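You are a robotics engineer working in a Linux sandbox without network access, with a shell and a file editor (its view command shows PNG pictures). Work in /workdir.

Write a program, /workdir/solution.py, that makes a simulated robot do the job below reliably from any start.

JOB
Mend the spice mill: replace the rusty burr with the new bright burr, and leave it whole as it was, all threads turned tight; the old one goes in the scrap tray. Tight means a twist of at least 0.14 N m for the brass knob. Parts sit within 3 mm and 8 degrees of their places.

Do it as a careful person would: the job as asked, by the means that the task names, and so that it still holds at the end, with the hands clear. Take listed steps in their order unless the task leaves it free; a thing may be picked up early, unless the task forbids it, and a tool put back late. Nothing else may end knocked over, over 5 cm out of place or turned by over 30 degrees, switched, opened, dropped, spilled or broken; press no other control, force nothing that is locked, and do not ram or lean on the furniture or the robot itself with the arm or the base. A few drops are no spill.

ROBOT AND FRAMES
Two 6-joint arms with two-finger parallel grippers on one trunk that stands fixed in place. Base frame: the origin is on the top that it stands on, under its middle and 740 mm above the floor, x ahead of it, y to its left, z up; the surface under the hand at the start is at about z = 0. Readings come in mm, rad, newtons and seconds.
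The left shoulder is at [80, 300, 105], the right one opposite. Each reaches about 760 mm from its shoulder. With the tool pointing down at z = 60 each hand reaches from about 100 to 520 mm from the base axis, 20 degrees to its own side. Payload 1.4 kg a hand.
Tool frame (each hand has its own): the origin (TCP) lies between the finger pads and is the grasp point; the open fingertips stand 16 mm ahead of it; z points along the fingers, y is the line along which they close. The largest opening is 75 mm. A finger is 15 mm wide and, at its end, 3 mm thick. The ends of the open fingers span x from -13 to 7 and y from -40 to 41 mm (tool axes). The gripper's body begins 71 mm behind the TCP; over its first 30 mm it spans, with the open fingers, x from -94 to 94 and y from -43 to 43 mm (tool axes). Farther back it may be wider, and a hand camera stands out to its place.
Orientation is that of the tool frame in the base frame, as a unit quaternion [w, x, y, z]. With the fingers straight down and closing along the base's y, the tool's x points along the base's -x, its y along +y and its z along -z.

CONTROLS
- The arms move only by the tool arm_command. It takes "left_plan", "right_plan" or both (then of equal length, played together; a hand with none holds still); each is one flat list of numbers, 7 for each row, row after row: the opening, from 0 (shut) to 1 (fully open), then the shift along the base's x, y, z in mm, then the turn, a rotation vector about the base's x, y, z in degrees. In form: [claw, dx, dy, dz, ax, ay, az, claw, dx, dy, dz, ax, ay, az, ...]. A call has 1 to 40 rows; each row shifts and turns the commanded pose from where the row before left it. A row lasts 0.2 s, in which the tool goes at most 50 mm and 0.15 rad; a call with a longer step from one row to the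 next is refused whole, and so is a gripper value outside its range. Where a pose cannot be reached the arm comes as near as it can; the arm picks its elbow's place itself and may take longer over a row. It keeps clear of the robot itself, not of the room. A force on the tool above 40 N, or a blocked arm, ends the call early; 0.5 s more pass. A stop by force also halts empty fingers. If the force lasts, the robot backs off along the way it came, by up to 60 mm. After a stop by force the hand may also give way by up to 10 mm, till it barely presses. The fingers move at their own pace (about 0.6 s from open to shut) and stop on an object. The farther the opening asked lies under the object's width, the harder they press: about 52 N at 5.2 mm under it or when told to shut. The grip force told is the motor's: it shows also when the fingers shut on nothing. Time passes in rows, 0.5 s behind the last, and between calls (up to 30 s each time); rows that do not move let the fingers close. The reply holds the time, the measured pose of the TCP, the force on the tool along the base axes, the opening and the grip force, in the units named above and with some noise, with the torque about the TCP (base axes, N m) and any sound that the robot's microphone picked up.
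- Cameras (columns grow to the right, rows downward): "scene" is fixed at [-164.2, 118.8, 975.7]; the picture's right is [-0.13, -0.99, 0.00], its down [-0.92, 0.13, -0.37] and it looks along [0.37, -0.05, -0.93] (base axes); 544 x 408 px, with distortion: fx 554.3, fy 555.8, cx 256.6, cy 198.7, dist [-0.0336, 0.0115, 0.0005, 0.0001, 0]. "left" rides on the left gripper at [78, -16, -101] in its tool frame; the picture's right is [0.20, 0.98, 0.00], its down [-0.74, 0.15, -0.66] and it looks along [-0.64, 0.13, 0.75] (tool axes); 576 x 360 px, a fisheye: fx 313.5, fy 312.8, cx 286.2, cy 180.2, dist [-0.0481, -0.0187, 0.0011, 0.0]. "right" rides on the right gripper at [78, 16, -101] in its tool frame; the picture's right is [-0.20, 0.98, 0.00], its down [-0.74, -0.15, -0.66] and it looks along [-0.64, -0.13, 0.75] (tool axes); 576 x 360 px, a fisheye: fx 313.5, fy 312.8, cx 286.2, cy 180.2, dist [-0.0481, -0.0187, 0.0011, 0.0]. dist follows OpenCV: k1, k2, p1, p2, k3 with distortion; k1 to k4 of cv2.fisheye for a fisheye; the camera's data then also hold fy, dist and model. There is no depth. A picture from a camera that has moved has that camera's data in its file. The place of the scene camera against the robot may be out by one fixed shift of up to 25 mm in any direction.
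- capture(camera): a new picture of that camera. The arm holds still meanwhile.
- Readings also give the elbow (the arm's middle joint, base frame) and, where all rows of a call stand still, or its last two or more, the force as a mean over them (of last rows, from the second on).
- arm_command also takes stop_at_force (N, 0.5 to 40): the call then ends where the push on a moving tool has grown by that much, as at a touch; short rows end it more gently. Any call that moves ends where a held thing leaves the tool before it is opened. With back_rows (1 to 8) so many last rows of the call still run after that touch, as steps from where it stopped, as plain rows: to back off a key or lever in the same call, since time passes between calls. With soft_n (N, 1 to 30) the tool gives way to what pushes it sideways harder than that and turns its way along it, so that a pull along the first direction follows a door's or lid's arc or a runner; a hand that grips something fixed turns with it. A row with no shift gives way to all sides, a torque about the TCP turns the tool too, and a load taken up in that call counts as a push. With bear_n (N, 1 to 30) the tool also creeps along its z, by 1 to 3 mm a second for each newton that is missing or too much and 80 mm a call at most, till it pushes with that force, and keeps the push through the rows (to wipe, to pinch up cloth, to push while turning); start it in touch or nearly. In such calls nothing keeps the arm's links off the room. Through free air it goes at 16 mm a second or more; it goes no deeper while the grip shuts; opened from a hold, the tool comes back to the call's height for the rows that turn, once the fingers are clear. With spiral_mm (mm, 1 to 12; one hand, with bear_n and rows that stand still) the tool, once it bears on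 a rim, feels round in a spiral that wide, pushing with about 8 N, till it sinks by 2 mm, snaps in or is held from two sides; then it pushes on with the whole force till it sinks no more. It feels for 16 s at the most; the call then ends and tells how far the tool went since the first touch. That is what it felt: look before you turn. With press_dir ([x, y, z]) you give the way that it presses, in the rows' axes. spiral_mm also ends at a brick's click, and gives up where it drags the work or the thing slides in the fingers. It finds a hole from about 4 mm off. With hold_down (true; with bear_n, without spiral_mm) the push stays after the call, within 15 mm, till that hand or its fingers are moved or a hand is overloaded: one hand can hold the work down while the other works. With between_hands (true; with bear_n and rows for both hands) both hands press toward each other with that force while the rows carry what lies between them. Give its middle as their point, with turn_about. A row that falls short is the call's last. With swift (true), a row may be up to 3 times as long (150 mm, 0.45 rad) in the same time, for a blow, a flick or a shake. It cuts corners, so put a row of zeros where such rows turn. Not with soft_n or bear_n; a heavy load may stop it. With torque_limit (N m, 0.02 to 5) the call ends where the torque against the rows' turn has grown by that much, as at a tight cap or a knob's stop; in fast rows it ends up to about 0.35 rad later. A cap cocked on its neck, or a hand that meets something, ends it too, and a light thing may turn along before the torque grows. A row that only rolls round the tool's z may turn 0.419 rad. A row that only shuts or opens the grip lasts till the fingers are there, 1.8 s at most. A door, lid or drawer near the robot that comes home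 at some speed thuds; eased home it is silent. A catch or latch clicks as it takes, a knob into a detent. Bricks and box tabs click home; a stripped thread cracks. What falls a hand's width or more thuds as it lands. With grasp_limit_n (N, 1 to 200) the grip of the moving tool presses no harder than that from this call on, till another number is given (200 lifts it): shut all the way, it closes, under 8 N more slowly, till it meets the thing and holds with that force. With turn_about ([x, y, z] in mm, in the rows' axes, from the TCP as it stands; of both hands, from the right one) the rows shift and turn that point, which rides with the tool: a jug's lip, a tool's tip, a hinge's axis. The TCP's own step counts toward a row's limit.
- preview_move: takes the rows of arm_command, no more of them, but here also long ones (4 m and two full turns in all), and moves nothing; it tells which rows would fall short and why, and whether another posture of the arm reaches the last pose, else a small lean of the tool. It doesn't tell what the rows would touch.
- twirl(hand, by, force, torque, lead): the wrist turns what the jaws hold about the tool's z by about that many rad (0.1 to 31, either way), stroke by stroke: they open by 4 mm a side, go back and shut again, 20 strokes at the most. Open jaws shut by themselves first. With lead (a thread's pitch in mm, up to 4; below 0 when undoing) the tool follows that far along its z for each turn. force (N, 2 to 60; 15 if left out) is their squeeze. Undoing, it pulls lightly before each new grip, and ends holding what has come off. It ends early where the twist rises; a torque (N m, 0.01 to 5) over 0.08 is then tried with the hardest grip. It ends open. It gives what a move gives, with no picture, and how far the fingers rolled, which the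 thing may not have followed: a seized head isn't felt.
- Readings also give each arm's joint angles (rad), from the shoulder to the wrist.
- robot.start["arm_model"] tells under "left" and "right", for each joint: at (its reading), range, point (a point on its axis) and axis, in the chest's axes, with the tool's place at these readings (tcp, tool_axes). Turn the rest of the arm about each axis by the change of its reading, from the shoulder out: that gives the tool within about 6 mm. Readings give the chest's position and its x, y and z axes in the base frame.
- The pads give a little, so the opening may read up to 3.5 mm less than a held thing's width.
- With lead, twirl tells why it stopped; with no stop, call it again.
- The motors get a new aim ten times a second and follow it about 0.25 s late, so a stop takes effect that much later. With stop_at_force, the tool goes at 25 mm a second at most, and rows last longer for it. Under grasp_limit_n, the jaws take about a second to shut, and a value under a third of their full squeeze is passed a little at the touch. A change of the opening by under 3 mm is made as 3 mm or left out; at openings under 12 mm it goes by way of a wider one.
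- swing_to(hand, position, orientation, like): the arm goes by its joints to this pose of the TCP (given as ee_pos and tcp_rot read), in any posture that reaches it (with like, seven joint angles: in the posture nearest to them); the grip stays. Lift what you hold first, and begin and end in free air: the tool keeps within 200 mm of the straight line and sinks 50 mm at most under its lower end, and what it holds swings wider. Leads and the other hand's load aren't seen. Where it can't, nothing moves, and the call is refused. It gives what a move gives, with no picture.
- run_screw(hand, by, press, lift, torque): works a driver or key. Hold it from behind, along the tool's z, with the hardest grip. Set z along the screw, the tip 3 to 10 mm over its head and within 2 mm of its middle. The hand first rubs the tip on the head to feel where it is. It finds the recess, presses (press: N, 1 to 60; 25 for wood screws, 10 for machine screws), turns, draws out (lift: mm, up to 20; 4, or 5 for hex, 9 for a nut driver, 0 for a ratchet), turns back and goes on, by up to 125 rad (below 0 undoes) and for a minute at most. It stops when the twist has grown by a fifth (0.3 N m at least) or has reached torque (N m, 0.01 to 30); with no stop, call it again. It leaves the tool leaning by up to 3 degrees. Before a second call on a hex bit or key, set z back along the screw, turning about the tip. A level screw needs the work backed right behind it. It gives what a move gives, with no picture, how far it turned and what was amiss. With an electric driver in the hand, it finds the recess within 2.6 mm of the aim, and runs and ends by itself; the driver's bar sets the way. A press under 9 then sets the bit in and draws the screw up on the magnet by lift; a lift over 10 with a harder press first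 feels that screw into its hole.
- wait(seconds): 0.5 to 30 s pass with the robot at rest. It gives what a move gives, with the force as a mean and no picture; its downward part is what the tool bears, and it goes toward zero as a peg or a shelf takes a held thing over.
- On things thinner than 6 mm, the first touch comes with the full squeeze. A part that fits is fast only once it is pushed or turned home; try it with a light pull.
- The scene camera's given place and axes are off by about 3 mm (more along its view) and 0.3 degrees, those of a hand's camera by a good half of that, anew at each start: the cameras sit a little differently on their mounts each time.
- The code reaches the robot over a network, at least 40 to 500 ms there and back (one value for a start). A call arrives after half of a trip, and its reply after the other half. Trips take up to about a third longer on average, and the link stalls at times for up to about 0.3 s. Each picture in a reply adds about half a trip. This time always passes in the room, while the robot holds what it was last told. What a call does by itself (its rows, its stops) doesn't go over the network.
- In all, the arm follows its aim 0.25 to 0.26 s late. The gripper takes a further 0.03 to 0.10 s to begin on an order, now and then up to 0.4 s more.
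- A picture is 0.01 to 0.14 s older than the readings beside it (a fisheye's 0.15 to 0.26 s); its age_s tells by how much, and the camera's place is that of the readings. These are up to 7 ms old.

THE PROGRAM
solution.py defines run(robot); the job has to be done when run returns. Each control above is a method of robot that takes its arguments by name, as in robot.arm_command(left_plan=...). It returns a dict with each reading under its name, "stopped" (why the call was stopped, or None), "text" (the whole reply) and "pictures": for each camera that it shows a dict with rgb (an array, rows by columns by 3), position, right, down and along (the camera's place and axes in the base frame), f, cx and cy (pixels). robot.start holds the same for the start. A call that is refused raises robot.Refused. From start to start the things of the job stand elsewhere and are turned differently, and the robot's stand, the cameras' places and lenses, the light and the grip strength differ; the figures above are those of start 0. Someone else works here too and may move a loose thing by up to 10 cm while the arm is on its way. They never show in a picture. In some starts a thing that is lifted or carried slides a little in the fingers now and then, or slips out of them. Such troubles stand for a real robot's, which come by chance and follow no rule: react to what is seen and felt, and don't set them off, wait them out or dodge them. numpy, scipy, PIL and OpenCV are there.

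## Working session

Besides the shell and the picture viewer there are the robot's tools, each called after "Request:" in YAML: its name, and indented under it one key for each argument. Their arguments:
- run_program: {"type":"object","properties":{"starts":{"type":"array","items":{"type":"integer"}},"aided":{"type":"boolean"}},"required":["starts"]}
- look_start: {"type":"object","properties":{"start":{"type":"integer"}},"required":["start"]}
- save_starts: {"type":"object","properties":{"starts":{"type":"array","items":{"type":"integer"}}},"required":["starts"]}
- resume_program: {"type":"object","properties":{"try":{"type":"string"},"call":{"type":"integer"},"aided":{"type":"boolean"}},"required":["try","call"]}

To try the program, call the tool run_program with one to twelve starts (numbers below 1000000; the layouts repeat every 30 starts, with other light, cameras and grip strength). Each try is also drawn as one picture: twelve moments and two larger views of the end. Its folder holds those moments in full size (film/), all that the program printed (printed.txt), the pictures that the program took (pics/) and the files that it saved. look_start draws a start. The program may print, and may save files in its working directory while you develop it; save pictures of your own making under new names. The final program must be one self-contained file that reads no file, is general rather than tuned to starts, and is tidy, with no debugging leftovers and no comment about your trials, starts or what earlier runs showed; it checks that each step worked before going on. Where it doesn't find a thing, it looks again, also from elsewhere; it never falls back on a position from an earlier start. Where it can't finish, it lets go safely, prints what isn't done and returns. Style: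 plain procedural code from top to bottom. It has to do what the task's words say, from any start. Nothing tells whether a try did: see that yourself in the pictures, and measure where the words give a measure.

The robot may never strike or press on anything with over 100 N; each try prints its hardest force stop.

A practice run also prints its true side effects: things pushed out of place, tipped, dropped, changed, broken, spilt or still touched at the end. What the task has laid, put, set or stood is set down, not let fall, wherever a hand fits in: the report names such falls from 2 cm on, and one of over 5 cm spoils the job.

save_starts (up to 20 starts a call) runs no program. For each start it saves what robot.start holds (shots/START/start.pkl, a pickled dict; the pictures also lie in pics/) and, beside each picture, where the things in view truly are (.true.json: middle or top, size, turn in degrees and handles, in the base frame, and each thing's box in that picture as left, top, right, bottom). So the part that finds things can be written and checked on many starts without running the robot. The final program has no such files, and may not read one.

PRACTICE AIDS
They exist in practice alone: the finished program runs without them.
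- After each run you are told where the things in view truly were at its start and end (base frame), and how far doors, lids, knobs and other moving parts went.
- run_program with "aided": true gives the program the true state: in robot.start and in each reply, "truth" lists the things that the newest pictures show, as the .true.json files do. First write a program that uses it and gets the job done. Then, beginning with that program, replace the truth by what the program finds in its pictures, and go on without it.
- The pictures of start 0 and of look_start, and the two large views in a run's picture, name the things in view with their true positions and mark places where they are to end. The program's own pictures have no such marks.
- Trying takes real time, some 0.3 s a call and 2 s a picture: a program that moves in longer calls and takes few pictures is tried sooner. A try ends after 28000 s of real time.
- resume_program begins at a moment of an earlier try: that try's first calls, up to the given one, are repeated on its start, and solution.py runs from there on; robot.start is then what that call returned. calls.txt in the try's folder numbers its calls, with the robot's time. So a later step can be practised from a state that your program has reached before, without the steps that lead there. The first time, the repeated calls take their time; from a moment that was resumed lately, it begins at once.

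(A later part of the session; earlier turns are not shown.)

```bash
cd /workdir && cat dev/a_geom.py dev/b_arm.py dev/c_shapes.py
```

```text
from bisect import insort
from functools import lru_cache
from itertools import islice, product
from types import SimpleNamespace

import cv2
import numpy as np
from scipy.optimize import least_squares
from scipy.spatial import ConvexHull, KDTree
from scipy.spatial.transform import Rotation

UP = np.array([0.0, 0.0, 1.0])


class Trouble(Exception):
    """A step that cannot be carried out as things stand."""


# ---------------------------------------------------------------- frames (mm, rad)

def frame(rotation=np.eye(3), position=(0, 0, 0)):
    T = np.eye(4)
    T[:3, :3], T[:3, 3] = rotation, position
    return T


def shift(x=0.0, y=0.0, z=0.0):
    return frame(position=(x, y, z))


def rot(vector):
    return cv2.Rodrigues(np.asarray(vector, float))[0]


def rotvec(rotation):
    return Rotation.from_matrix(rotation).as_rotvec()


def spin(degrees):
    return frame(rot(UP * np.radians(degrees)))


def inv(T):
    return frame(T[:3, :3].T, -T[:3, :3].T @ T[:3, 3])


def apply(T, points):
    return np.asarray(points, float) @ T[:3, :3].T + T[:3, 3]


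def unit(v):
    return v / (np.linalg.norm(v, axis=-1, keepdims=True) + 1e-12)


def difference(A, B):
    """Shift and turn, in the outer axes, that take frame A to frame B."""
    return np.r_[B[:3, 3] - A[:3, 3], rotvec(B[:3, :3] @ A[:3, :3].T)]


def displaced(T, d):
    return frame(rot(d[3:]) @ T[:3, :3], T[:3, 3] + d[:3])


def heading(v):
    return np.degrees(np.arctan2(v[1], v[0]))


def tilt(T):
    return np.degrees(np.arccos(np.clip(T[2, 2], -1, 1)))


def wrap(degrees, period=360.0):
    return (degrees + period / 2) % period - period / 2


def tool_pose(position, yaw, lean=0.0):
    """Fingers down, the camera looking along yaw, the fingertips swung forward by lean (degrees)."""
    R = Rotation.from_euler("ZY", [yaw, -lean], degrees=True).as_matrix()
    return frame(R @ np.diag([-1.0, 1.0, -1.0]), position)


# ---------------------------------------------------------------- the arms

MOVING = [0, 1, 3, 4, 5, 6]
DEAD_BAND = np.radians([[-0.35, -1.0, -1.15, -0.75, -0.75, -0.9], [0.4, 0.6, 0.65, 0.75, 0.75, 0.9]])
STIFFNESS = np.array([80.0, 80.0, 80.0, 10.0, 10.0, 7.0])
FULL_GAP, LEAST_ELBOW = 75.0, 0.45
CAMERA_MOUNT = {"left": frame(rot([-0.5994, -0.4881, 1.3039]), (77.8, -16.1, -101.2)),
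                "right": frame(rot([-0.5152, -0.6325, 1.6899]), (77.5, 15.9, -100.4))}


def new_arm(robot, side):
    model = robot.start["arm_model"][side]
    chest = np.array(robot.start["chest position"])
    arm = SimpleNamespace(
        robot=robot, side=side,
        at=np.array(model["at"])[MOVING], limits=np.array(model["range"])[MOVING],
        points=np.array(model["point"])[MOVING] + chest, axes=unit(np.array(model["axis"])[MOVING]),
        tool=frame(Rotation.from_matrix(np.array(model["tool_axes"]).T).as_matrix(), model["tcp"] + chest),
        offsets=np.zeros(6), sag=np.zeros(6), opening=FULL_GAP,
        mount=CAMERA_MOUNT[side], trim=np.zeros(3), load=None, resting=False)
    arm.limits[2, 0] = LEAST_ELBOW
    take_reading(arm, robot.start)
    arm.aim = forward(arm, arm.q)[0]
    return arm


def forward(arm, q):
    """The tool's frame and the Jacobian at joint angles q."""
    T = np.eye(4)
    axes, points = [], []
    for axis, point, angle in zip(arm.axes, arm.points, q - arm.at):
        axes.append(T[:3, :3] @ axis)
        points.append(apply(T, point))
        R = rot(axis * angle)
        T = T @ frame(R, point - R @ point)
    T = T @ arm.tool
    return T, np.vstack([np.cross(axes, T[:3, 3] - np.array(points)).T, np.array(axes).T])


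def inverse(arm, T, q, low=-np.inf, high=np.inf):
    """Joint angles from q on that give the frame T, and by how much (mm, degrees) they miss it.

    Where a joint meets its limit, the tool's place is kept and its orientation gives way.
    """
    scale = np.array([1, 1, 1, 25, 25, 25])
    for _ in range(40):
        now, J = forward(arm, q)
        error = difference(now, T)
        J = J * scale[:, None]
        for _ in range(2):
            step = np.linalg.solve(J.T @ J + 4 * np.eye(6), J.T @ (error * scale))
            J[:, ((q <= low) & (step < 0)) | ((q >= high) & (step > 0))] = 0
        if np.abs(step).max() < 1e-4:
            break
        q = np.clip(q + step * min(1.0, 0.4 / np.abs(step).max()), low, high)
    return q, np.linalg.norm(error[:3]), np.degrees(np.linalg.norm(error[3:]))


def take_reading(arm, reply):
    w, x, y, z = reply[arm.side + "_tcp_rot"]
    read = frame(Rotation.from_quat([x, y, z, w]).as_matrix(), reply[arm.side + "_ee_pos"])
    arm.q = inverse(arm, read, np.array(reply[arm.side + "_joint angles"])[MOVING])[0]
    arm.gap = reply[arm.side + "_finger_gap"]
    arm.twist = reply[arm.side + "_wrist_torque"][2]
    arm.reply = reply


def pose(arm, q=None):
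    """Where the tool truly is, by the calibration so far."""
    return shift(*arm.trim) @ forward(arm, (arm.q if q is None else q) + arm.offsets)[0]


def facing(arm, point):
    return heading(point[:2] - arm.points[0][:2])


def distance(arm, point):
    return np.linalg.norm(point[:2] - arm.points[0][:2])


def joints_for(arm, T, near=None, give=0.5):
    """Motor angles that truly put the tool at T, leaning by at most give degrees, or None."""
    if near is None:
        near = np.array([np.radians(facing(arm, T[:3, 3])) * arm.axes[0][2], 0.0, 1.8, 1.2, 1.57, 0.0])
    low, high = (arm.limits + (0.035, -0.035)).T + arm.offsets
    q, off, lean = inverse(arm, shift(*-arm.trim) @ T, near + arm.offsets, low, high)
    return q - arm.offsets if off < 3 and lean < give else None


def deflection(arm):
    """How far each joint's aim lies ahead of it: the part that friction takes up, and the part that presses."""
    ahead = inverse(arm, arm.aim, arm.q)[0] - arm.q - arm.sag
    slack = np.clip(ahead, *DEAD_BAND)
    return slack, ahead - slack


def rows_to(arm, aims):
    """Rows that take the commanded pose through the joint angles aims."""
    rows, last = [], arm.aim
    for q in aims:
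        wanted = forward(arm, np.clip(q + arm.sag, arm.limits[:, 0] + 0.008, arm.limits[:, 1] - 0.008))[0]
        step, last = difference(last, wanted), wanted
        parts = int(max(np.linalg.norm(step[:3]) / 48, np.linalg.norm(step[3:]) / 0.145)) + 1
        rows += [[arm.opening / FULL_GAP, *step[:3] / parts, *np.degrees(step[3:]) / parts]] * parts
    return rows


def leading(arm, path):
    """The aims that draw the joints along path: each leads its joint by the dead band."""
    aims, slack = [], deflection(arm)[0]
    for last, q in zip([arm.q, *path], path):
        slack = np.clip(slack + 10 * (q - last), *DEAD_BAND)
        aims.append(q + slack)
    return np.array(aims)


def send(arm, rows, **options):
    """Plays rows; tells whether they were cut short. A load that has left the fingers is given up."""
    for first in range(0, len(rows), 40):
        part = np.array(rows[first:first + 40], float)
        take_reading(arm, arm.robot.arm_command(**{arm.side + "_plan": part.ravel().tolist()}, **options))
        stopped, load = bool(arm.reply["stopped"]) or "out of reach" in arm.reply["text"], arm.load
        for row in part:
            arm.aim = displaced(arm.aim, np.r_[row[1:4], np.radians(row[4:])])
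        if stopped:
            arm.aim = forward(arm, arm.q)[0]
        if load and (arm.gap < load.width - 8 or "left the tool" in arm.reply["text"]):
            load.T, load.last_seen, load.mounted, arm.load = None, pose(arm)[:3, 3], False, None
            raise Trouble(f"the {load.name} slipped out of the fingers")
        if stopped:
            return True
    return False


def preview(arm, path):
    """What the robot says against a joint path."""
    frames = [arm.aim] + [forward(arm, q + arm.sag)[0] for q in path]
    steps = np.array([difference(A, B) for A, B in zip(frames, frames[1:])])
    rows = np.c_[np.ones(len(steps)), steps[:, :3], np.degrees(steps[:, 3:])]
    return arm.robot.preview_move(**{arm.side + "_plan": rows.ravel().tolist()})["text"]


def still(arm, count=1):
    return [[arm.opening / FULL_GAP, 0, 0, 0, 0, 0, 0]] * count


def glide(arm, aims):
    """Moves through free air, or back again if it is stopped; learns from where the joints come to rest how they sag."""
    way = np.array([arm.q, *aims])
    if send(arm, rows_to(arm, aims) + still(arm)):
        send(arm, rows_to(arm, way[:np.argmin(np.abs(way - arm.q).max(1)) + 1][::-1]) + still(arm))
        raise Trouble(f"the {arm.side} arm was stopped on its way")
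    arm.sag = np.clip(arm.sag + deflection(arm)[1], -0.04, 0.04)


def follow(arm, path):
    glide(arm, leading(arm, within_reach(arm, path)))


def trace(arm, frames, start=None, give=8.0):
    """Joint path through frames, or None if it leaves the arm's reach."""
    path = [arm.q if start is None else start]
    for T in frames:
        path.append(joints_for(arm, T, path[-1], give))
        if path[-1] is None:
            return None
    return path[1:]


def between(A, B, stride=25.0):
    """Frames on the straight way from A to B."""
    d = difference(A, B)
    count = int(max(np.linalg.norm(d[:3]) / stride, np.linalg.norm(d[3:]) / min(0.1, stride / 200))) + 1
    return [displaced(A, d * k / count) for k in range(1, count + 1)]


def within_reach(arm, path):
    if path is None:
        raise Trouble(f"a place is out of the {arm.side} arm's reach")
    return path


def nudge(arm, q):
    """A small, slow correction toward the joint angles q."""
    (slack, strain), way, middle = deflection(arm), q - arm.q, DEAD_BAND.mean(0)
    edge = np.where(way > 0, DEAD_BAND[1], DEAD_BAND[0])
    first = arm.q + slack + strain
    last = arm.q + np.where(np.abs(way) > 0.002, 0.9 * way + 0.95 * edge, middle + 0.6 * (slack - middle))
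    glide(arm, [first + (last - first) * part for part in (0.44, 0.75, 0.94, 1.0)])


def move(arm, T, within=None, stride=25.0, give=8.0):
    """Straight move through free air; within (mm) asks for corrections till the tool is that near."""
    before, stalls = np.inf, 0
    for attempt in range(7):
        path = within_reach(arm, trace(arm, between(pose(arm), T, stride), give=give))
        error = difference(pose(arm), pose(arm, path[-1]))
        size = max(np.linalg.norm(error[:3]), 80 * np.linalg.norm(error[3:]))
        stalls += size > max(2.0, 0.8 * before)
        if (attempt and within is None) or (within and size < within + 0.1 * attempt) or stalls > 1:
            return
        if size < 8:
            nudge(arm, path[-1])
        else:
            follow(arm, path)
        before = size


def push(arm, stages, **options):
    """Leads the tool through stages, (frame, force, rows), while it bears on what it touches with that force."""
    frames, forces, before, last = [], [], pose(arm), np.zeros(3)
    for T, force, count in stages:
        for part in np.arange(1, count + 1) / count:
            frames.append(displaced(before, difference(before, T) * part))
            forces.append(last + (force - last) * part)
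        before, last = T, force
    path = within_reach(arm, trace(arm, frames))
    fading = np.maximum(1 - np.arange(1, len(path) + 1) / stages[0][2], 0)
    leads = np.array([forward(arm, q)[1][:3].T @ force / 1000 / STIFFNESS for q, force in zip(path, forces)])
    aims = leading(arm, path) + leads + fading[:, None] * deflection(arm)[1]
    return send(arm, rows_to(arm, aims) + still(arm), **options)


def bearing(arm):
    """How far below the tool its aim lies, friction apart."""
    return pose(arm)[2, 3] - pose(arm, arm.q + deflection(arm)[1])[2, 3]


def relax(arm):
    """Stops bearing on whatever the tool touches."""
    send(arm, rows_to(arm, [arm.q + 0.5 * (deflection(arm)[0] + DEAD_BAND.mean(0))]) + still(arm, 2))


def set_opening(arm, opening, **options):
    arm.opening = opening
    send(arm, still(arm, 3), **options)


# ---------------------------------------------------------------- shapes, as unions of convex solids

def solid(points):
    points = np.asarray(points, float)
    return SimpleNamespace(corners=points, planes=np.unique(ConvexHull(points).equations.round(5), axis=0),
                           mark=np.ptp(points, axis=0).min() < 0.1)


def turned(*profile, at=(0, 0)):
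    """A solid of revolution from (radius, height) pairs."""
    a = np.arange(36) * np.pi / 18
    return solid(np.vstack([np.c_[at[0] + r * np.cos(a), at[1] + r * np.sin(a), np.full(36, z)]
                            for r, z in profile]))


def block(xs, ys, zs):
    return solid([(x, y, z) for x in xs for y in ys for z in zs])


def ring(radius, z):
    """A mark: an edge that lies on a face."""
    return turned((radius, z - 0.01), (radius, z))


def square(half, z, longer=0):
    return block((-half - longer, half + longer), (-half, half), (z - 0.01, z))


def placed(shape, T):
    out = []
    for piece in shape:
        normals = piece.planes[:, :3] @ T[:3, :3].T
        out.append(SimpleNamespace(corners=apply(T, piece.corners), mark=piece.mark,
                                   planes=np.c_[normals, piece.planes[:, 3] - normals @ T[:3, 3]]))
    return out


def scatter(shape):
    """Points on and in a shape's pieces."""
    corners = [piece.corners if len(piece.corners) <= 8 else piece.corners[::6] for piece in shape if not piece.mark]
    points = [(c[:, None] + (c - c[:, None]) * t).reshape(-1, 3) for c in corners for t in (0.25, 0.5)]
    return np.unique(np.vstack(points).round(1), axis=0)


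def gripper(gap):
    """Both fingers, then the body, in the tool's axes."""
    tip = np.array([[5.8, 0.1, 15.6], [6.4, 2.7, 15.7], [-4.6, 0.1, 15.6], [-4.6, 2.1, 15.6]])
    knee = np.array([[6.7, 7.5, -12.1], [6.7, 0.4, -12.1], [-17.8, 0.1, 1.1], [-17.8, 4.1, 1.1]])
    root = np.array([[7.3, 20.7, -45.2], [7, 22, -55], [7, 2, -55], [-52, 2.1, -41.1], [-52, 14, -41.1]])
    fingers = [solid((np.vstack(part) + (0, gap / 2, 0)) * (1, side, 1))
               for side in (1, -1) for part in ((tip, knee), (knee, root))]
    return fingers + [block((-90, 10), (-62, 62), (-100, -52))]


def hand_points(gap):
    """Points all over the hand, in the tool's axes: fingers, palm, wrist and camera."""
    webs = [solid([(x, side * (gap / 2 + y), z) for x, z in ((8, -57), (8, -42), (-50, -35), (-95, -57))
                   for y in (0, 30)]) for side in (1, -1)]
    return scatter(gripper(gap)[:4] + webs + [block((-95, 9), (-44, 44), (-100, -57)),
                                             block((-85, 0), (-45, 45), (-215, -100)),
                                             block((64, 100), (-32, 32), (-126, -88))])


# The mill's frame lies on its axis, level with the rim; its spout points along -x.
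RIM = 78.0
MILL = placed([turned((46, 0), (46, 4.3), (28, 12)), turned((28, 12), (27.5, 42.5)),
               turned((27.5, 42.5), (52, 74.7), (52, 78)), ring(48, 78), block((-12, 12), (-64, 64), (0, 4.2)),
               solid([(x, y, z) for x, z in ((-25, 24.4), (-57.4, 11.2), (-28.8, 33.5), (-61.1, 20.3))
                      for y in (-12.2, 12.2)])], shift(z=-RIM))
HOLLOW_MILL = MILL[:2] + MILL[4:] + [
    solid([(r * np.cos(a), r * np.sin(a), z - RIM) for r, z in ((23, 43), (27.5, 43), (52, 74.7), (52, 78), (48, 78))
           for a in np.radians([first, first + 20])]) for first in range(0, 360, 20)]
# The loose parts' frames lie on their axes, at their feet.
KNOB = [turned((14.9, 6), (14.9, 16.5), (13.3, 20)), turned((10, 0), (10, 6)), ring(13.1, 20), ring(4.35, 20),
        ring(9.9, 0), ring(4.35, 0), ring(14.8, 6)]
CRANK = [block((-14, 14), (-14, 14), (0, 8.2)), block((14, 77), (-6.8, 6.8), (0, 4.8)), square(7.7, 8.2),
         turned((5.2, 4.8), (11.9, 22.3), (11.9, 35), (4.8, 41), at=(70, 0))]
BURR = [turned((17.2, 0), (17.2, 5.5), (11.6, 24)), turned((11.1, 24), (11.1, 62)),
        block((-7.5, 7.5), (-7.5, 7.5), (62, 71.5)), ring(4.5, 71.5), square(7.4, 71.5), ring(11.1, 62), square(7.6, 62)]
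SHAFT = [turned((3.9, 42 - RIM), (3.9, 126 - RIM))]
TRAY = [square(46, 4.1, 15), square(49, 25, 15), block((-65, 65), (-50, -45), (0, 25)), block((-65, 65), (45, 50), (0, 25)),
        block((-65, -60), (-50, 50), (0, 25)), block((60, 65), (-50, 50), (0, 25))]
TRUNK = [turned((52, 0), (52, 40), (36, 110)), turned((24, 110), (24, 600))] + [
    piece for y in (300, -300) for piece in (block((22, 98), (y - 102, y + 102), (0, 12)), turned((52, 12), (52, 140), at=(60, y)))]
SHOULDERS = [turned((70, 0), (70, 150), at=(60, y)) for y in (300, -300)]
BURR_SEAT, CRANK_SEAT, KNOB_SEAT, SHAFT_TIP, TRAY_FLOOR = 42.0, 104.0, 114.0, 126.0, 4.0


def grip(point, width, is_round=True, across=False):
    """A place for the fingers: they close along its frame's y, or anyhow about its z where it is round."""
    return SimpleNamespace(T=frame(rot([np.pi / 2 * across, 0, 0]), point), width=width, is_round=is_round)


def new_thing(name, parts, seat, grips, spare_grips, rests):
    """A loose part of the mill.

    parts: (shape, colour cue) pairs; seat: the height of its foot in the mill;
    spare_grips: those that only serve to get it out of a narrow place;
    rests: the turns (degrees) from upright in which it stays lying.
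    """
    shape = [piece for part in parts for piece in part[0]]
    points = scatter(shape)
    return SimpleNamespace(name=name, parts=parts, shape=shape, points=points, middle=(points.min(0) + points.max(0)) / 2,
                           seat=seat, grips=grips, spare_grips=spare_grips,
                           rests=[frame(rot(np.radians(turn))) for turn in [(0, 0, 0), *rests]],
                           T=None, mounted=False, last_seen=None, in_hand=None, grip=None, width=None)


def new_things():
    burr = BURR_SEAT, [grip((0, 0, 48), 22), grip((0, 0, 57), 22)], [grip((0, 0, 5), 34), grip((0, 0, 34), 22), grip((0, 0, 78), 18)], [(0, 96.5, 0)]
    return SimpleNamespace(
        knob=new_thing("knob", [(KNOB, "brass")], KNOB_SEAT, [grip((0, 0, 12), 30)], [grip((0, 0, 10), 20, False, True)],
                       [(0, 47, 0), (0, 90, 0), (0, 180, 0)]),
        crank=new_thing("crank", [(CRANK[:3], "black"), (CRANK[3:], "wood")], CRANK_SEAT,
                        [grip((0, 0, 4), 28, False), grip((70, 0, 29), 24)],
                        [grip((0, 0, 4), 8, False, True), grip((36, 0, 2.4), 14, False)],
                        [(92, 0, 0), (-92, 0, 0), (0, -157.5, 0)]),
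        rusty=new_thing("rusty burr", [(BURR, "rust")], *burr),
        bright=new_thing("bright burr", [(BURR, None)], *burr))


def resting(thing, attitude, spot):
    """The frame of a thing that lies in that attitude with its middle over spot."""
    turn = frame(attitude[:3, :3])
    x, y, _ = apply(turn, thing.middle)
    return shift(*spot - np.array([x, y, apply(turn, thing.points)[:, 2].min()])) @ turn


def settled(thing, T, floor):
    """Where a thing comes to rest that is let go at T, close above the height floor."""
    turn = min((tilt(rest) - tilt(T) for rest in thing.rests), key=abs)
    attitude = frame(rot(unit(np.cross(UP, T[:3, 2])) * np.radians(turn))) @ T
    return resting(thing, attitude, np.r_[apply(T, thing.middle)[:2], floor])
```

```bash
cd /workdir && cat dev/e_plan.py; cat tmp/ed.py
```

```text
# ---------------------------------------------------------------- keeping clear

REST = np.radians([-25.0, -36.0, 112.0, 80.0, 90.0, 0.0])
TRAVEL_MARGIN, OTHER_ARMS_ROOM = 16.0, 185.0


def on_mill(job, z, yaw=0.0):
    """A frame on the mill's axis at height z."""
    return shift(*job.mill[:2, 3], z) @ spin(yaw)


def nearest_arm(job):
    return min(job.arms, key=lambda arm: distance(arm, job.mill[:3, 3]))


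def placed_things(job, but=()):
    """The pieces of all parts whose places are known and that are not in a hand."""
    left_out = [*but, *(arm.load for arm in job.arms)]
    return [piece for thing in vars(job.things).values() if thing.T is not None and not any(thing is other for other in left_out)
            for piece in placed(thing.shape, thing.T)]


def standing_about(job, but=()):
    return placed_things(job, but) + ([] if job.tray is None else placed(TRAY, job.tray))


def lost(job):
    return [thing for thing in vars(job.things).values() if thing.T is None]


def leaning(footprint):
    """The room that is left to something which stands on footprint and leans away from the robot."""
    return solid([(x + back, y, z) for x, y in footprint for back, z in ((0, 0), (180, 500), (800, 0), (800, 500))])


def obstacles(job, but=(), mill=MILL + SHAFT):
    """What the hand must not touch."""
    pieces = standing_about(job, but) + TRUNK + SHOULDERS + job.unknown + job.background
    if lost(job) or job.tray is None:
        pieces.append(UNSEEN)
    return bundle(pieces if job.mill is None else pieces + placed(mill, job.mill))


def bundle(pieces):
    planes = [piece.planes for piece in pieces if not piece.mark]
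    return np.vstack(planes).astype(np.float32), np.cumsum([0] + [len(p) for p in planes[:-1]])


def clearances(scene, points):
    """How far points stay from each piece of the scene."""
    planes, firsts = scene
    return np.maximum.reduceat(planes[:, :3] @ points.T.astype(np.float32) + planes[:, 3:], firsts).min(1)


def clearance(scene, points):
    return clearances(scene, points).min()


def moving_points(arm):
    points = hand_points(arm.opening if arm.load is None else arm.gap)
    return points if arm.load is None else np.vstack([points, apply(arm.load.in_hand, arm.load.points)])


def route(job, arm, goal, detours=0):
    """A joint path to the angles goal: up as far as needed, across and down; None if there is no free one.

    With detours, so many other postures are tried on the way, and the ends of the path may lie in narrow places.
    """
    scene, points = obstacles(job), moving_points(arm)

    def column(q, height):
        T = pose(arm, q)
        rise = height - T[2, 3]
        return [q] + ((trace(arm, between(T, shift(z=rise) @ T), q, give=60) or []) if rise > 5 else [])

    def gaps(q):
        moved = apply(pose(arm, q), points)
        return np.r_[clearances(scene, moved), moved[:, 2].min()]

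    def across(stops, margins):
        path = [q for a, b in zip(stops, stops[1:]) for q in np.linspace(a, b, int(np.abs(b - a).max() / 0.09) + 2)[1:]]
        return path if all(np.all(gaps(q) > margins) for q in path[::3] + path[1::3] + path[2::3]) else None

    for height in (0, 80, 120, 160, 195, 230, 270):
        up, down = column(arm.q, height), column(goal, height)[::-1]
        path = across([up[-1], down[0]], np.full(1, TRAVEL_MARGIN)) if gaps(up[-1]).min() > TRAVEL_MARGIN else None
        if path:
            return up[1:] + path + down
    for height in (195, 160, 230) if detours else ():
        up, down = column(arm.q, height), column(goal, height)[::-1]
        margins = np.min([gaps(up[-1]) - 1, gaps(down[0]) - 1], axis=0).clip(-12, TRAVEL_MARGIN)
        stops = sorted(arm.lookouts, key=lambda q: np.linalg.norm(q - up[-1]) + np.linalg.norm(q - down[0]))
        for stop in [up[-1]] + stops[:8 * detours:8]:
            path = across([up[-1], stop, down[0]], margins)
            if path:
                return up[1:] + path + down
    return None


def travel(job, arm, goal):
    """Takes the arm to the joint angles goal, once the other arm has made room."""
    for other in job.arms:
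        if other is not arm and not other.resting:
            rest(job, other)
    lead_to(job, arm, goal)


def lead_to(job, arm, goal):
    arm.resting = False
    follow(arm, route(job, arm, goal, 100))


def rest(job, arm):
    lead_to(job, arm, REST)
    arm.resting = True


def go(job, arm, T, within=None, give=8.0):
    travel(job, arm, within_reach(arm, joints_for(arm, T, give=give)))
    if within:
        move(arm, T, within, give=give)


# ---------------------------------------------------------------- choosing grasps and places

def grasps(thing, grips, leans):
    """Ways to take the thing with level jaws: the tool's frame G, its lean and the grip."""
    floor, tips = apply(thing.T, thing.points)[:, 2].min(), np.array([[x, 0, 16] for x in (-5, 7)])
    for grip in grips:
        T = thing.T @ grip.T
        if grip.is_round:
            yaws = np.arange(0, 360, 15) if abs(T[2, 2]) > 0.9 else heading(T[:3, 2]) + np.array([0, 180])
        else:
            yaws = heading(T[:3, 1]) + np.array([90, -90]) if abs(T[2, 1]) < 0.45 else []
        for yaw, lean in product(yaws, leans):
            G = tool_pose(T[:3, 3], yaw, lean)
            G = G @ shift(z=min(0, (floor + 0.5 - apply(G, tips)[:, 2].min()) / G[2, 2]))
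            yield SimpleNamespace(G=G, lean=lean, grip=grip)
            if in_mill(thing):
                yield SimpleNamespace(G=G @ shift(z=-8), lean=lean, grip=grip)


def jaw_frame(in_hand, grip):
    """A frame, in the tool's axes, midway between the jaws at the grip: z is the grip's, y the jaws' line."""
    T = in_hand @ grip.T
    z = unit(T[:3, 2] * (1, 0, 1))
    return frame(np.c_[np.cross((0, 1, 0), z), (0, 1, 0), z], T[:3, 3] * (1, 0, 1))


def gripped(in_hand, grip):
    """A thing's frame in the hand once the jaws have squared it and drawn it to their middle."""
    jaws = jaw_frame(in_hand, grip)
    return jaws @ spin(heading((inv(jaws) @ in_hand @ grip.T)[:3, 0])) @ inv(grip.T)


def backed(G):
    """Where the hand waits before it takes a thing at G, and after it has let go of it."""
    return G @ shift(z=-55)


def awkwardness(arm, G):
    """How far a tool frame is from the arm's easiest ones."""
    turn = wrap(heading(np.cross(G[:3, 1], UP)) - facing(arm, G[:3, 3]))
    return (turn / 70) ** 2 + ((distance(arm, G[:3, 3]) - 240) / 150) ** 2


def whim(job):
    """A cost by chance, so that what has just failed is tried in another way."""
    return job.failures * job.random.random()


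@lru_cache
def open_hand(opening):
    return hand_points(opening)


def above_table(G):
    points = open_hand(50)
    return apply(G, points[points[:, 2] < -20])[:, 2].min() > 6


def hand_room(arm, scene, G, opening):
    """How far the open hand stays from everything at G and behind it; negative if it cannot get there."""
    room = min(clearance(scene, apply(G, open_hand(opening))), distance(arm, G[:3, 3] * (1, -1, 1)) - OTHER_ARMS_ROOM)
    if room < 0 or not above_table(G) or joints_for(arm, G) is None or joints_for(arm, backed(G), give=12) is None:
        return -1.0
    return min(room, *(clearance(scene, apply(T, open_hand(opening))) for T in (G @ shift(z=-28), backed(G))))


def allowed(job, arm, G):
    """Whether the robot's guard against touching itself lets the hand come down to G, with a little room to spare."""
    way_back = [shift(x, y, -6) @ G for x, y in ((6, 0), (0, 6), (-6, 0), (0, -6))] + [G, backed(G), shift(z=50) @ backed(G)]
    path = [q for q in (joints_for(arm, T, give=60) for T in way_back[::-1]) if q is not None]
    objection = preview(arm, [*np.linspace(arm.q, path[0], 9)[1:-1], *path])
    makes_room = not all(other.resting for other in job.arms if other is not arm)
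    return "robot's body" not in objection and (makes_room or "other arm" not in objection)


def choose_grasp(job, thing, grips, leans, serves, arms=None):
    """The best of the thing's grasps, with its arm, such that serves(arm, in_hand) holds; or None."""
    scene = obstacles(job, [thing] + mounted(job) * thing.mounted, [] if thing.mounted else HOLLOW_MILL + SHAFT)
    itself, best = bundle(placed(thing.shape, thing.T)), None
    options = [(awkwardness(arm, grasp.G) + abs(grasp.lean - leans[0]) / 25 + 0.02 * grasp.G[2, 3] + whim(job), arm, grasp)
               for arm in arms or job.arms for grasp in grasps(thing, grips, leans)]
    for cost, arm, grasp in sorted(options, key=lambda option: option[0]):
        if best and cost > best.cost:
            break
        opening = opening_for(thing, grasp.grip)
        room = hand_room(arm, scene, grasp.G, opening)
        cost += max(0, 22 - room) / 4
        if room > 0.5 and (best is None or cost < best.cost) and clearance(itself, apply(grasp.G, open_hand(opening))) > 1 \
                and serves(arm, gripped(inv(grasp.G) @ thing.T, grasp.grip)) and (thing.mounted or allowed(job, arm, grasp.G)):
            best = SimpleNamespace(**vars(grasp), cost=cost, arm=arm)
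    return best


def opening_for(thing, grip):
    return grip.width + (11 if in_mill(thing) else 20)


def choose_shove(job, thing):
    """An arm, the frames in which its shut fingers begin and end a push that frees the thing, and the push; or None."""
    scene, itself = obstacles(job, but=[thing], mill=HOLLOW_MILL + SHAFT), bundle(placed(thing.shape, thing.T))
    points, hand, ways = apply(thing.T, thing.points), open_hand(0), []
    middle = np.r_[points[:, :2].mean(0), points[:, 2].min() + 1.5]
    for way in [length * spin(yaw)[:3, 0] for length in (30, 60) for yaw in range(0, 360, 20)]:
        gaps = [clearance(scene, points + part * way) for part in (0, 0.2, 0.5, 1)]
        remoteness = min(abs(distance(arm, middle + way) - 260) for arm in job.arms)
        if min(gaps) > min(gaps[0], 5) - 2:
            ways.append((remoteness / 5 - min(gaps[-1], 70) + 10 * whim(job), way))
    for _, way in sorted(ways, key=lambda option: option[0]):
        for arm in sorted(job.arms, key=lambda arm: distance(arm, middle)):
            for turn, lean in product((0, 30, -30, 60, -60, 90, -90), (0, 20, -20, 40, -33)):
                G = tool_pose(middle, facing(arm, middle) + turn, lean) @ shift(z=-16)
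                starts = (shift(*-back * unit(way)) @ G for back in range(15, 70, 4))
                first = next((T for T in starts if clearance(itself, apply(T, hand)) > 6), None)
                if first is not None and hand_room(arm, scene, first, 0) > 1:
                    last = shift(*way + 6 * unit(way)) @ first
                    if all(hand_room(arm, scene, T, 0) > 1 for T in between(first, last)):
                        return SimpleNamespace(arm=arm, first=first, last=last, way=way)
    return None


def in_mill(thing):
    """Whether a thing has fallen into the hopper or onto the mill."""
    return thing.T is not None and not thing.mounted and apply(thing.T, thing.middle)[2] > 48


def mounted(job):
    return [thing for thing in vars(job.things).values() if thing.mounted]


def can_lift(job, arm, in_hand, yaw, low, high):
    """Whether the arm can move a thing, held like this, along the mill's axis."""
    return all(joints_for(arm, on_mill(job, z, yaw) @ inv(in_hand)) is not None for z in (high, low))


def places(job, arm, thing, in_hand, spots, attitude):
    """Frames, the best first, for setting a held thing down in that attitude on one of spots, (cost, point) pairs."""
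    if not above_table(resting(thing, attitude, spots[0][1]) @ inv(in_hand)):
        return
    scene, options, waiting = obstacles(job, but=[thing]), [], []
    yaw = heading(np.cross((attitude @ inv(in_hand))[:3, 1], UP))
    for cost, spot in spots:
        for turn in range(-90, 91, 30):
            T = resting(thing, spin(facing(arm, spot) + turn - yaw) @ attitude, spot)
            options.append((cost + awkwardness(arm, T @ inv(in_hand)) + whim(job), T, spot))
    for cost, T, spot in sorted(options, key=lambda option: option[0]):
        while waiting and waiting[0][0] < cost:
            yield waiting.pop(0)[1]
        room = hand_room(arm, scene, T @ inv(in_hand), 50)
        if spot[2] == 0:
            room = min(room, clearance(scene, apply(T, thing.points)) - 20)
        if room > 4:
            insort(waiting, (cost + max(0, 25 - room) / 4, T), key=lambda option: option[0])
    yield from (T for _, T in waiting)


def free_spots(job, arm, thing):
    """Places on the table where a thing is out of the way, each with its cost, cheapest near the mill."""
    scene, worker = obstacles(job, but=[thing]), nearest_arm(job)
    loose = [other.T[:2, 3] for other in vars(job.things).values()
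             if other is not thing and other.T is not None and not other.mounted]
    spots = []
    for spot in table_grid(0, 25).reshape(-1, 3):
        room = clearance(scene, spot + [[0, 0, 10], [0, 0, 70]]) if 140 < distance(arm, spot) < 420 and spot[0] > 50 else 0
        if room > 35:
            crowding = sum(max(0, 140 - np.linalg.norm(spot[:2] - other)) for other in loose) + 3 * max(0, 70 - room)
            remoteness = np.linalg.norm(spot[:2] - job.mill[:2, 3]) / 2 + 2 * max(0, distance(worker, spot) - 360)
            spots.append(((crowding + remoteness) / 30, spot))
    if not spots:
        raise Trouble(f"there is no free place for the {thing.name}")
    return sorted(spots, key=lambda spot: spot[0])[:60]


def sub(f,a,b,cnt=1):
    f='/workdir/dev/'+f; s=open(f).read(); assert a in s,(f,a); open(f,'w').write(s.replace(a,b,cnt))
def cut(f,a,b,new):
    f='/workdir/dev/'+f; s=open(f).read(); i=s.index(a); j=s.index(b,i) if b else len(s); open(f,'w').write(s[:i]+new+s[j:])
A,B,C,D,E,F,G,H='a_geom.py b_arm.py c_shapes.py d_vision.py e_plan.py f_find.py g_hand.py h_job.py'.split()
```

```bash
cd /workdir && cat > mkfinal.sh <<'E'
#!/bin/sh
cat dev/[a-h]_*.py | grep -v '^ *job\.score' | python3 -c "import sys; sys.stdout.write(sys.stdin.read().rstrip()+'\n')" > solution.py
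E
chmod +x mkfinal.sh && ./mkfinal.sh && python3 -c "import solution" && wc solution.py && rm -rf __pycache__ && cp -r dev dev_bak2
```

```text
 2127 12597 97566 solution.py
```

Request:
run_program:
  starts: [300,301,303,304,306,307,309,310,311,312,313,314]

```text
start 300: the program ran to its end; ended at 856 s after 339 calls; force stops 0; side effects: none; picture: runs/039_start300/film.png
truly, at the start (base frame, mm): bright burr middle [243.0, 201.0, 36.0], turned -22.0 degrees; mill crank middle [135.0, 45.0, 123.0], turned -90.0 degrees; brass knob middle [135.0, 80.0, 124.0], turned -90.0 degrees; rusty burr middle [135.0, 80.0, 78.0], turned -90.0 degrees; scrap tray top [158.0, -58.0, 4.0], turned 78.0 degrees; mill leaflet middle [435.0, 152.0, 133.0], turned -86.0 degrees; scrap tray middle [158.0, -58.0, 13.0], turned 78.0 degrees
truly, at the end (base frame, mm): bright burr middle [135.0, 80.0, 78.0], turned -91.0 degrees; mill crank middle [135.0, 45.0, 123.0], turned -91.0 degrees; brass knob middle [135.0, 80.0, 124.0], turned -78.0 degrees; rusty burr middle [163.0, -59.0, 40.0], turned -57.0 degrees; scrap tray top [158.0, -58.0, 4.0], turned 78.0 degrees; mill leaflet middle [435.0, 152.0, 133.0], turned -86.0 degrees; scrap tray middle [158.0, -58.0, 13.0], turned 78.0 degrees
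The mill is mended.

start 301: the program ran to its end; ended at 959 s after 358 calls; force stops 0; side effects: none; picture: runs/039_start301/film.png
truly, at the start (base frame, mm): bright burr middle [262.0, 189.0, 36.0], turned 48.0 degrees; mill crank middle [235.0, -105.0, 123.0], turned -90.0 degrees; brass knob middle [235.0, -70.0, 124.0], turned -90.0 degrees; rusty burr middle [235.0, -70.0, 78.0], turned -90.0 degrees; scrap tray top [324.0, -160.0, 4.0], turned -90.0 degrees; scrap tray middle [324.0, -160.0, 13.0], turned -90.0 degrees; mill leaflet middle [530.0, -54.0, 133.0], turned -86.0 degrees
truly, at the end (base frame, mm): bright burr middle [235.0, -70.0, 78.0], turned -1.0 degrees; mill crank middle [235.0, -105.0, 123.0], turned -91.0 degrees; brass knob middle [235.0, -70.0, 124.0], turned -49.0 degrees; rusty burr middle [325.0, -159.0, 40.0], turned -154.0 degrees; scrap tray top [324.0, -160.0, 4.0], turned -90.0 degrees; scrap tray middle [324.0, -160.0, 13.0], turned -90.0 degrees
The mill is mended.

start 303: the program ran to its end; ended at 863 s after 336 calls; force stops 0; side effects: none; picture: runs/039_start303/film.png
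truly, at the start (base frame, mm): bright burr middle [152.0, 142.0, 36.0], turned -168.0 degrees; mill crank middle [235.0, -5.0, 123.0], turned -90.0 degrees; brass knob middle [235.0, 30.0, 124.0], turned -90.0 degrees; rusty burr middle [235.0, 30.0, 78.0], turned -90.0 degrees; scrap tray top [187.0, -103.0, 4.0], turned 136.0 degrees; mill leaflet middle [492.0, -45.0, 133.0], turned -87.0 degrees; scrap tray middle [187.0, -103.0, 13.0], turned 136.0 degrees
truly, at the end (base frame, mm): bright burr middle [235.0, 30.0, 78.0], turned -179.0 degrees; mill crank middle [236.0, -5.0, 123.0], turned -89.0 degrees; brass knob middle [235.0, 30.0, 124.0], turned -53.0 degrees; rusty burr middle [193.0, -105.0, 40.0], turned -65.0 degrees; scrap tray top [187.0, -103.0, 4.0], turned 136.0 degrees; scrap tray middle [187.0, -103.0, 13.0], turned 136.0 degrees
The mill is mended.

start 304: the program ran to its end; ended at 894 s after 375 calls; force stops 0; side effects: none; picture: runs/039_start304/film.png
truly, at the start (base frame, mm): bright burr middle [207.0, 135.0, 36.0], turned -97.0 degrees; mill crank middle [235.0, -5.0, 123.0], turned -90.0 degrees; brass knob middle [235.0, 30.0, 124.0], turned -90.0 degrees; rusty burr middle [235.0, 30.0, 78.0], turned -90.0 degrees; scrap tray top [185.0, -91.0, 4.0], turned -140.0 degrees; mill leaflet middle [562.0, 23.0, 133.0], turned -78.0 degrees; scrap tray middle [185.0, -91.0, 13.0], turned -140.0 degrees
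truly, at the end (base frame, mm): bright burr middle [235.0, 31.0, 78.0], turned -92.0 degrees; mill crank middle [234.0, -4.0, 123.0], turned -93.0 degrees; brass knob middle [235.0, 30.0, 124.0], turned -62.0 degrees; rusty burr middle [190.0, -92.0, 40.0], turned -103.0 degrees; scrap tray top [185.0, -91.0, 4.0], turned -140.0 degrees; scrap tray middle [185.0, -91.0, 13.0], turned -140.0 degrees
The mill is mended.

start 306: the program ran to its end; ended at 897 s after 345 calls; force stops 0; side effects: none; picture: runs/039_start306/film.png
truly, at the start (base frame, mm): bright burr middle [215.0, 315.0, 36.0], turned -7.0 degrees; mill crank middle [235.0, 95.0, 123.0], turned -90.0 degrees; brass knob middle [235.0, 130.0, 124.0], turned -90.0 degrees; rusty burr middle [235.0, 130.0, 78.0], turned -90.0 degrees; scrap tray top [240.0, -70.0, 4.0], turned -90.0 degrees; mill leaflet middle [504.0, 256.0, 133.0], turned -91.0 degrees; scrap tray middle [240.0, -70.0, 13.0], turned -90.0 degrees
truly, at the end (base frame, mm): bright burr middle [235.0, 130.0, 78.0], turned -91.0 degrees; mill crank middle [235.0, 95.0, 123.0], turned -91.0 degrees; brass knob middle [235.0, 130.0, 124.0], turned -55.0 degrees; rusty burr middle [242.0, -72.0, 40.0], turned -48.0 degrees; scrap tray top [240.0, -70.0, 4.0], turned -90.0 degrees; mill leaflet middle [504.0, 256.0, 133.0], turned -91.0 degrees; scrap tray middle [240.0, -70.0, 13.0], turned -90.0 degrees; grooved post middle [260.0, -780.0, 76.0], turned -90.0 degrees
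The mill is mended.

start 307: the program ran to its end; ended at 1080 s after 417 calls; force stops 0; side effects: none; picture: runs/039_start307/film.png
truly, at the start (base frame, mm): bright burr middle [161.0, 112.0, 36.0], turned 42.0 degrees; mill crank middle [185.0, -55.0, 123.0], turned -90.0 degrees; brass knob middle [185.0, -20.0, 124.0], turned -90.0 degrees; rusty burr middle [185.0, -20.0, 78.0], turned -90.0 degrees; scrap tray top [177.0, -144.0, 4.0], turned -177.0 degrees; scrap tray middle [177.0, -144.0, 13.0], turned -177.0 degrees; mill leaflet middle [471.0, 41.0, 133.0], turned -84.0 degrees
truly, at the end (base frame, mm): bright burr middle [186.0, -20.0, 78.0], turned 90.0 degrees; mill crank middle [186.0, -55.0, 123.0], turned -90.0 degrees; brass knob middle [185.0, -20.0, 124.0], turned -42.0 degrees; rusty burr middle [176.0, -144.0, 40.0], turned -38.0 degrees; scrap tray top [177.0, -144.0, 4.0], turned -177.0 degrees; scrap tray middle [177.0, -144.0, 13.0], turned -177.0 degrees; mill leaflet middle [471.0, 41.0, 133.0], turned -84.0 degrees
fit_crank: the crank is not seen in its seat
The mill is mended.

start 309: the program ran to its end; ended at 905 s after 347 calls; force stops 0; side effects: none; picture: runs/039_start309/film.png
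truly, at the start (base frame, mm): bright burr middle [160.0, 204.0, 36.0], turned 173.0 degrees; mill crank middle [185.0, -5.0, 123.0], turned -90.0 degrees; brass knob middle [185.0, 30.0, 124.0], turned -90.0 degrees; rusty burr middle [185.0, 30.0, 78.0], turned -90.0 degrees; scrap tray top [180.0, -110.0, 4.0], turned -27.0 degrees; mill leaflet middle [544.0, 111.0, 133.0], turned -84.0 degrees; scrap tray middle [180.0, -110.0, 13.0], turned -27.0 degrees
truly, at the end (base frame, mm): bright burr middle [185.0, 30.0, 78.0], turned -92.0 degrees; mill crank middle [183.0, -5.0, 123.0], turned -92.0 degrees; brass knob middle [185.0, 30.0, 124.0], turned -82.0 degrees; rusty burr middle [188.0, -116.0, 40.0], turned -163.0 degrees; scrap tray top [180.0, -110.0, 4.0], turned -27.0 degrees; scrap tray middle [180.0, -110.0, 13.0], turned -27.0 degrees; mill leaflet middle [544.0, 111.0, 133.0], turned -84.0 degrees
The mill is mended.

start 310: the program ran to its end; ended at 904 s after 355 calls; force stops 0; side effects: none; picture: runs/039_start310/film.png
truly, at the start (base frame, mm): bright burr middle [245.0, 328.0, 36.0], turned -45.0 degrees; mill crank middle [185.0, 95.0, 123.0], turned -90.0 degrees; brass knob middle [185.0, 130.0, 124.0], turned -90.0 degrees; rusty burr middle [185.0, 130.0, 78.0], turned -90.0 degrees; scrap tray top [190.0, -70.0, 4.0], turned -90.0 degrees; mill leaflet middle [515.0, 3.0, 133.0], turned -104.0 degrees; scrap tray middle [190.0, -70.0, 13.0], turned -90.0 degrees
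truly, at the end (base frame, mm): bright burr middle [185.0, 130.0, 78.0], turned -179.0 degrees; mill crank middle [186.0, 95.0, 123.0], turned -90.0 degrees; brass knob middle [185.0, 130.0, 124.0], turned -109.0 degrees; rusty burr middle [191.0, -67.0, 40.0], turned -10.0 degrees; scrap tray top [190.0, -70.0, 4.0], turned -90.0 degrees; scrap tray middle [190.0, -70.0, 13.0], turned -90.0 degrees; grooved post middle [210.0, -780.0, 76.0], turned -90.0 degrees; grooved post middle [270.0, -780.0, 76.0], turned -90.0 degrees
The mill is mended.

start 311: the program ran to its end; ended at 1010 s after 419 calls; force stops 0; side effects: none; picture: runs/039_start311/film.png
truly, at the start (base frame, mm): bright burr middle [110.0, -12.0, 36.0], turned 100.0 degrees; mill crank middle [235.0, -5.0, 123.0], turned -90.0 degrees; brass knob middle [235.0, 30.0, 124.0], turned -90.0 degrees; rusty burr middle [235.0, 30.0, 78.0], turned -90.0 degrees; scrap tray top [240.0, -170.0, 4.0], turned -90.0 degrees; scrap tray middle [240.0, -170.0, 13.0], turned -90.0 degrees; mill leaflet middle [524.0, -91.0, 133.0], turned -95.0 degrees
truly, at the end (base frame, mm): bright burr middle [236.0, 30.0, 78.0], turned 89.0 degrees; mill crank middle [235.0, -5.0, 123.0], turned -92.0 degrees; brass knob middle [235.0, 30.0, 124.0], turned -56.0 degrees; rusty burr middle [228.0, -173.0, 17.0], turned -111.0 degrees; scrap tray top [237.0, -170.0, 4.0], turned -91.0 degrees; scrap tray middle [237.0, -170.0, 13.0], turned -91.0 degrees; mill leaflet middle [524.0, -91.0, 133.0], turned -95.0 degrees
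The mill is mended.

start 312: the program ran to its end; ended at 1052 s after 408 calls; force stops 0; side effects: none; picture: runs/039_start312/film.png
truly, at the start (base frame, mm): bright burr middle [243.0, 82.0, 36.0], turned 139.0 degrees; mill crank middle [235.0, -105.0, 123.0], turned -90.0 degrees; brass knob middle [235.0, -70.0, 124.0], turned -90.0 degrees; rusty burr middle [235.0, -70.0, 78.0], turned -90.0 degrees; scrap tray top [261.0, -201.0, 4.0], turned 100.0 degrees; scrap tray middle [261.0, -201.0, 13.0], turned 100.0 degrees; mill leaflet middle [603.0, -12.0, 133.0], turned -89.0 degrees
truly, at the end (base frame, mm): bright burr middle [235.0, -70.0, 78.0], turned 91.0 degrees; mill crank middle [236.0, -105.0, 123.0], turned -89.0 degrees; brass knob middle [235.0, -70.0, 124.0], turned -66.0 degrees; rusty burr middle [262.0, -195.0, 40.0], turned 177.0 degrees; scrap tray top [261.0, -201.0, 4.0], turned 100.0 degrees; scrap tray middle [261.0, -201.0, 13.0], turned 100.0 degrees
The mill is mended.

start 313: the program ran to its end; ended at 942 s after 355 calls; force stops 0; side effects: none; picture: runs/039_start313/film.png
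truly, at the start (base frame, mm): bright burr middle [289.0, 57.0, 36.0], turned 107.0 degrees; mill crank middle [185.0, 45.0, 123.0], turned -90.0 degrees; brass knob middle [185.0, 80.0, 124.0], turned -90.0 degrees; rusty burr middle [185.0, 80.0, 78.0], turned -90.0 degrees; scrap tray top [190.0, -120.0, 4.0], turned -90.0 degrees; mill leaflet middle [487.0, 117.0, 133.0], turned -78.0 degrees; scrap tray middle [190.0, -120.0, 13.0], turned -90.0 degrees
truly, at the end (base frame, mm): bright burr middle [185.0, 80.0, 78.0], turned 90.0 degrees; mill crank middle [186.0, 45.0, 123.0], turned -90.0 degrees; brass knob middle [185.0, 80.0, 124.0], turned -75.0 degrees; rusty burr middle [192.0, -120.0, 40.0], turned -38.0 degrees; scrap tray top [190.0, -120.0, 4.0], turned -90.0 degrees; scrap tray middle [190.0, -120.0, 13.0], turned -90.0 degrees; mill leaflet middle [487.0, 117.0, 133.0], turned -78.0 degrees
The mill is mended.

start 314: the program ran to its end; ended at 1097 s after 462 calls; force stops 0; side effects: none; picture: runs/039_start314/film.png
truly, at the start (base frame, mm): bright burr middle [95.0, 16.0, 36.0], turned 51.0 degrees; mill crank middle [235.0, -5.0, 123.0], turned -90.0 degrees; brass knob middle [235.0, 30.0, 124.0], turned -90.0 degrees; rusty burr middle [235.0, 30.0, 78.0], turned -90.0 degrees; scrap tray top [255.0, -111.0, 4.0], turned -140.0 degrees; mill leaflet middle [548.0, 135.0, 133.0], turned -105.0 degrees; scrap tray middle [255.0, -111.0, 13.0], turned -140.0 degrees
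truly, at the end (base frame, mm): bright burr middle [235.0, 30.0, 78.0], turned 88.0 degrees; mill crank middle [234.0, -5.0, 123.0], turned -92.0 degrees; brass knob middle [235.0, 30.0, 124.0], turned -139.0 degrees; rusty burr middle [254.0, -111.0, 40.0], turned -64.0 degrees; scrap tray top [255.0, -111.0, 4.0], turned -140.0 degrees; scrap tray middle [255.0, -111.0, 13.0], turned -140.0 degrees; mill leaflet middle [548.0, 135.0, 133.0], turned -105.0 degrees
The mill is mended.
```

View /workdir/runs/039_start311/film.png

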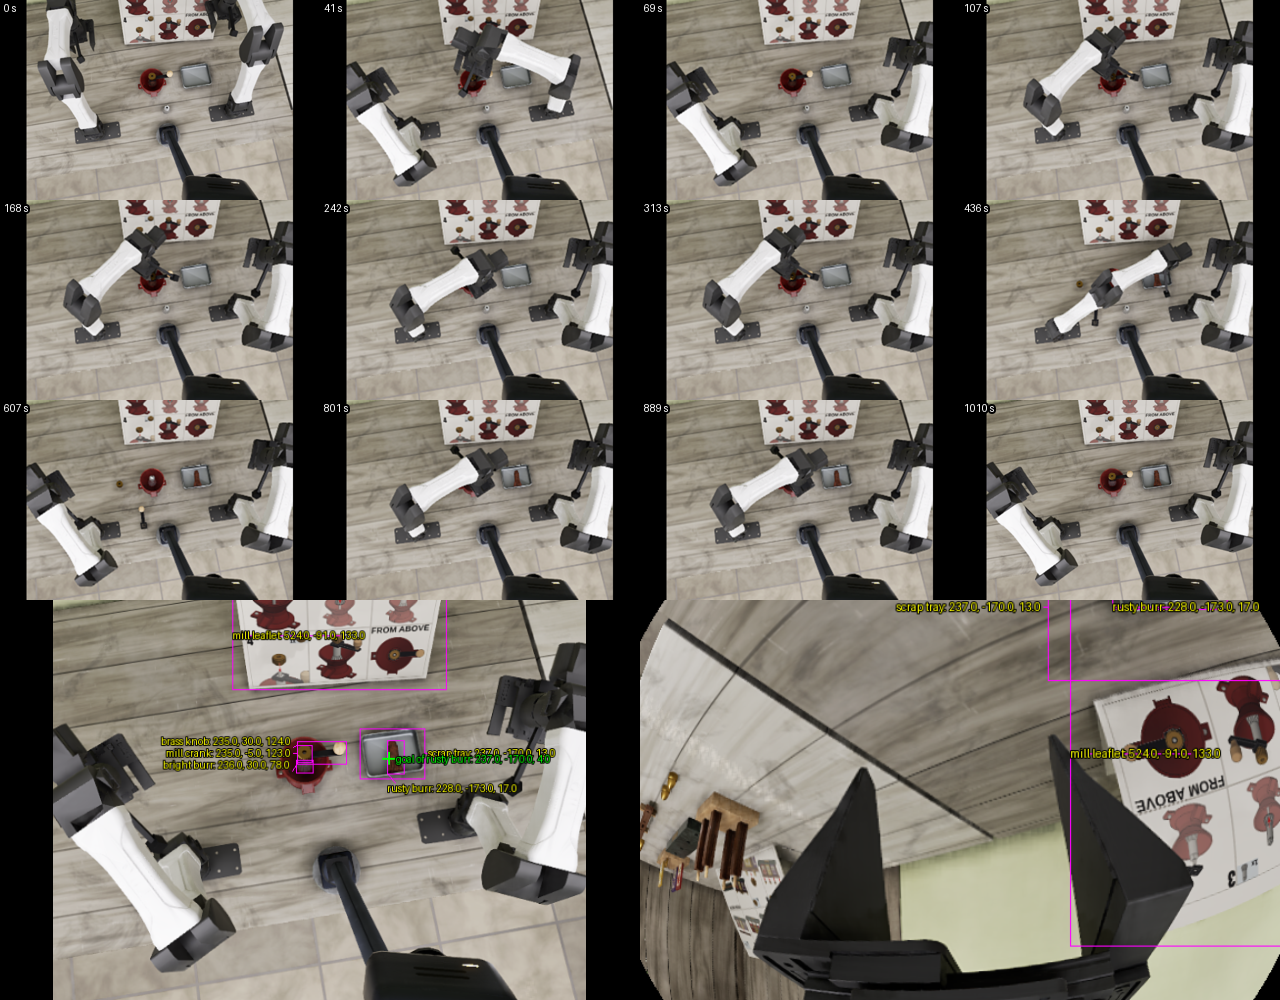

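```bash
cd /workdir && ls runs/039_start311 && head -c 1500 runs/039_start311/calls.txt && cat runs/039_start311/printed.txt
```

```text
calls.txt
film
film.png
pics
printed.txt
solution.py
1 2.2 s arm_command
2 4.4 s arm_command
3 4.5 s capture
4 7.4 s arm_command
5 9.6 s arm_command
6 9.7 s capture
7 14.3 s arm_command
8 21.2 s arm_command
9 21.3 s capture
10 23.4 s arm_command
11 23.6 s capture
12 29.4 s arm_command
13 34.8 s arm_command
14 34.9 s capture
15 37.9 s arm_command
16 38.0 s capture
17 40.8 s arm_command
18 40.9 s capture
19 43.4 s arm_command
20 43.5 s capture
21 45.9 s arm_command
22 46.0 s capture
23 50.8 s arm_command
24 55.8 s arm_command
25 55.9 s capture
26 58.4 s arm_command
27 58.5 s capture
28 61.9 s arm_command
29 62.0 s capture
30 68.7 s arm_command
31 74.2 s arm_command
32 74.3 s capture
33 80.3 s arm_command
34 80.4 s capture
35 82.0 s arm_command
36 86.9 s arm_command
37 95.1 s arm_command
38 95.2 s capture
39 97.0 s arm_command
40 97.1 s capture
41 98.8 s arm_command
42 100.2 s arm_command
43 106.7 s arm_command
44 108.5 s arm_command
45 109.8 s arm_command
46 111.2 s arm_command
47 117.6 s arm_command
48 119.0 s arm_command
49 125.5 s arm_command
50 127.3 s arm_command
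51 128.6 s arm_command
52 130.0 s arm_command
53 136.4 s arm_command
54 138.0 s arm_command
55 139.7 s arm_command
56 141.1 s arm_command
57 147.4 s arm_command
58 149.2 s arm_command
59 150.4 s arm_command
60 151.8 s arm_command
61 158.3 s arm_command
62 159.9 s arm_command
63 161.3 s arm_command
64 167.8 s arm_command
65 169.6 s arm_command
66 170.9 s arm_command
67 172.3 s arm_command
68 178.8 s arm_command
69 180.4 s arm_command
70 182.0 s arm_command
71 183.4 sThe mill is mended.
```

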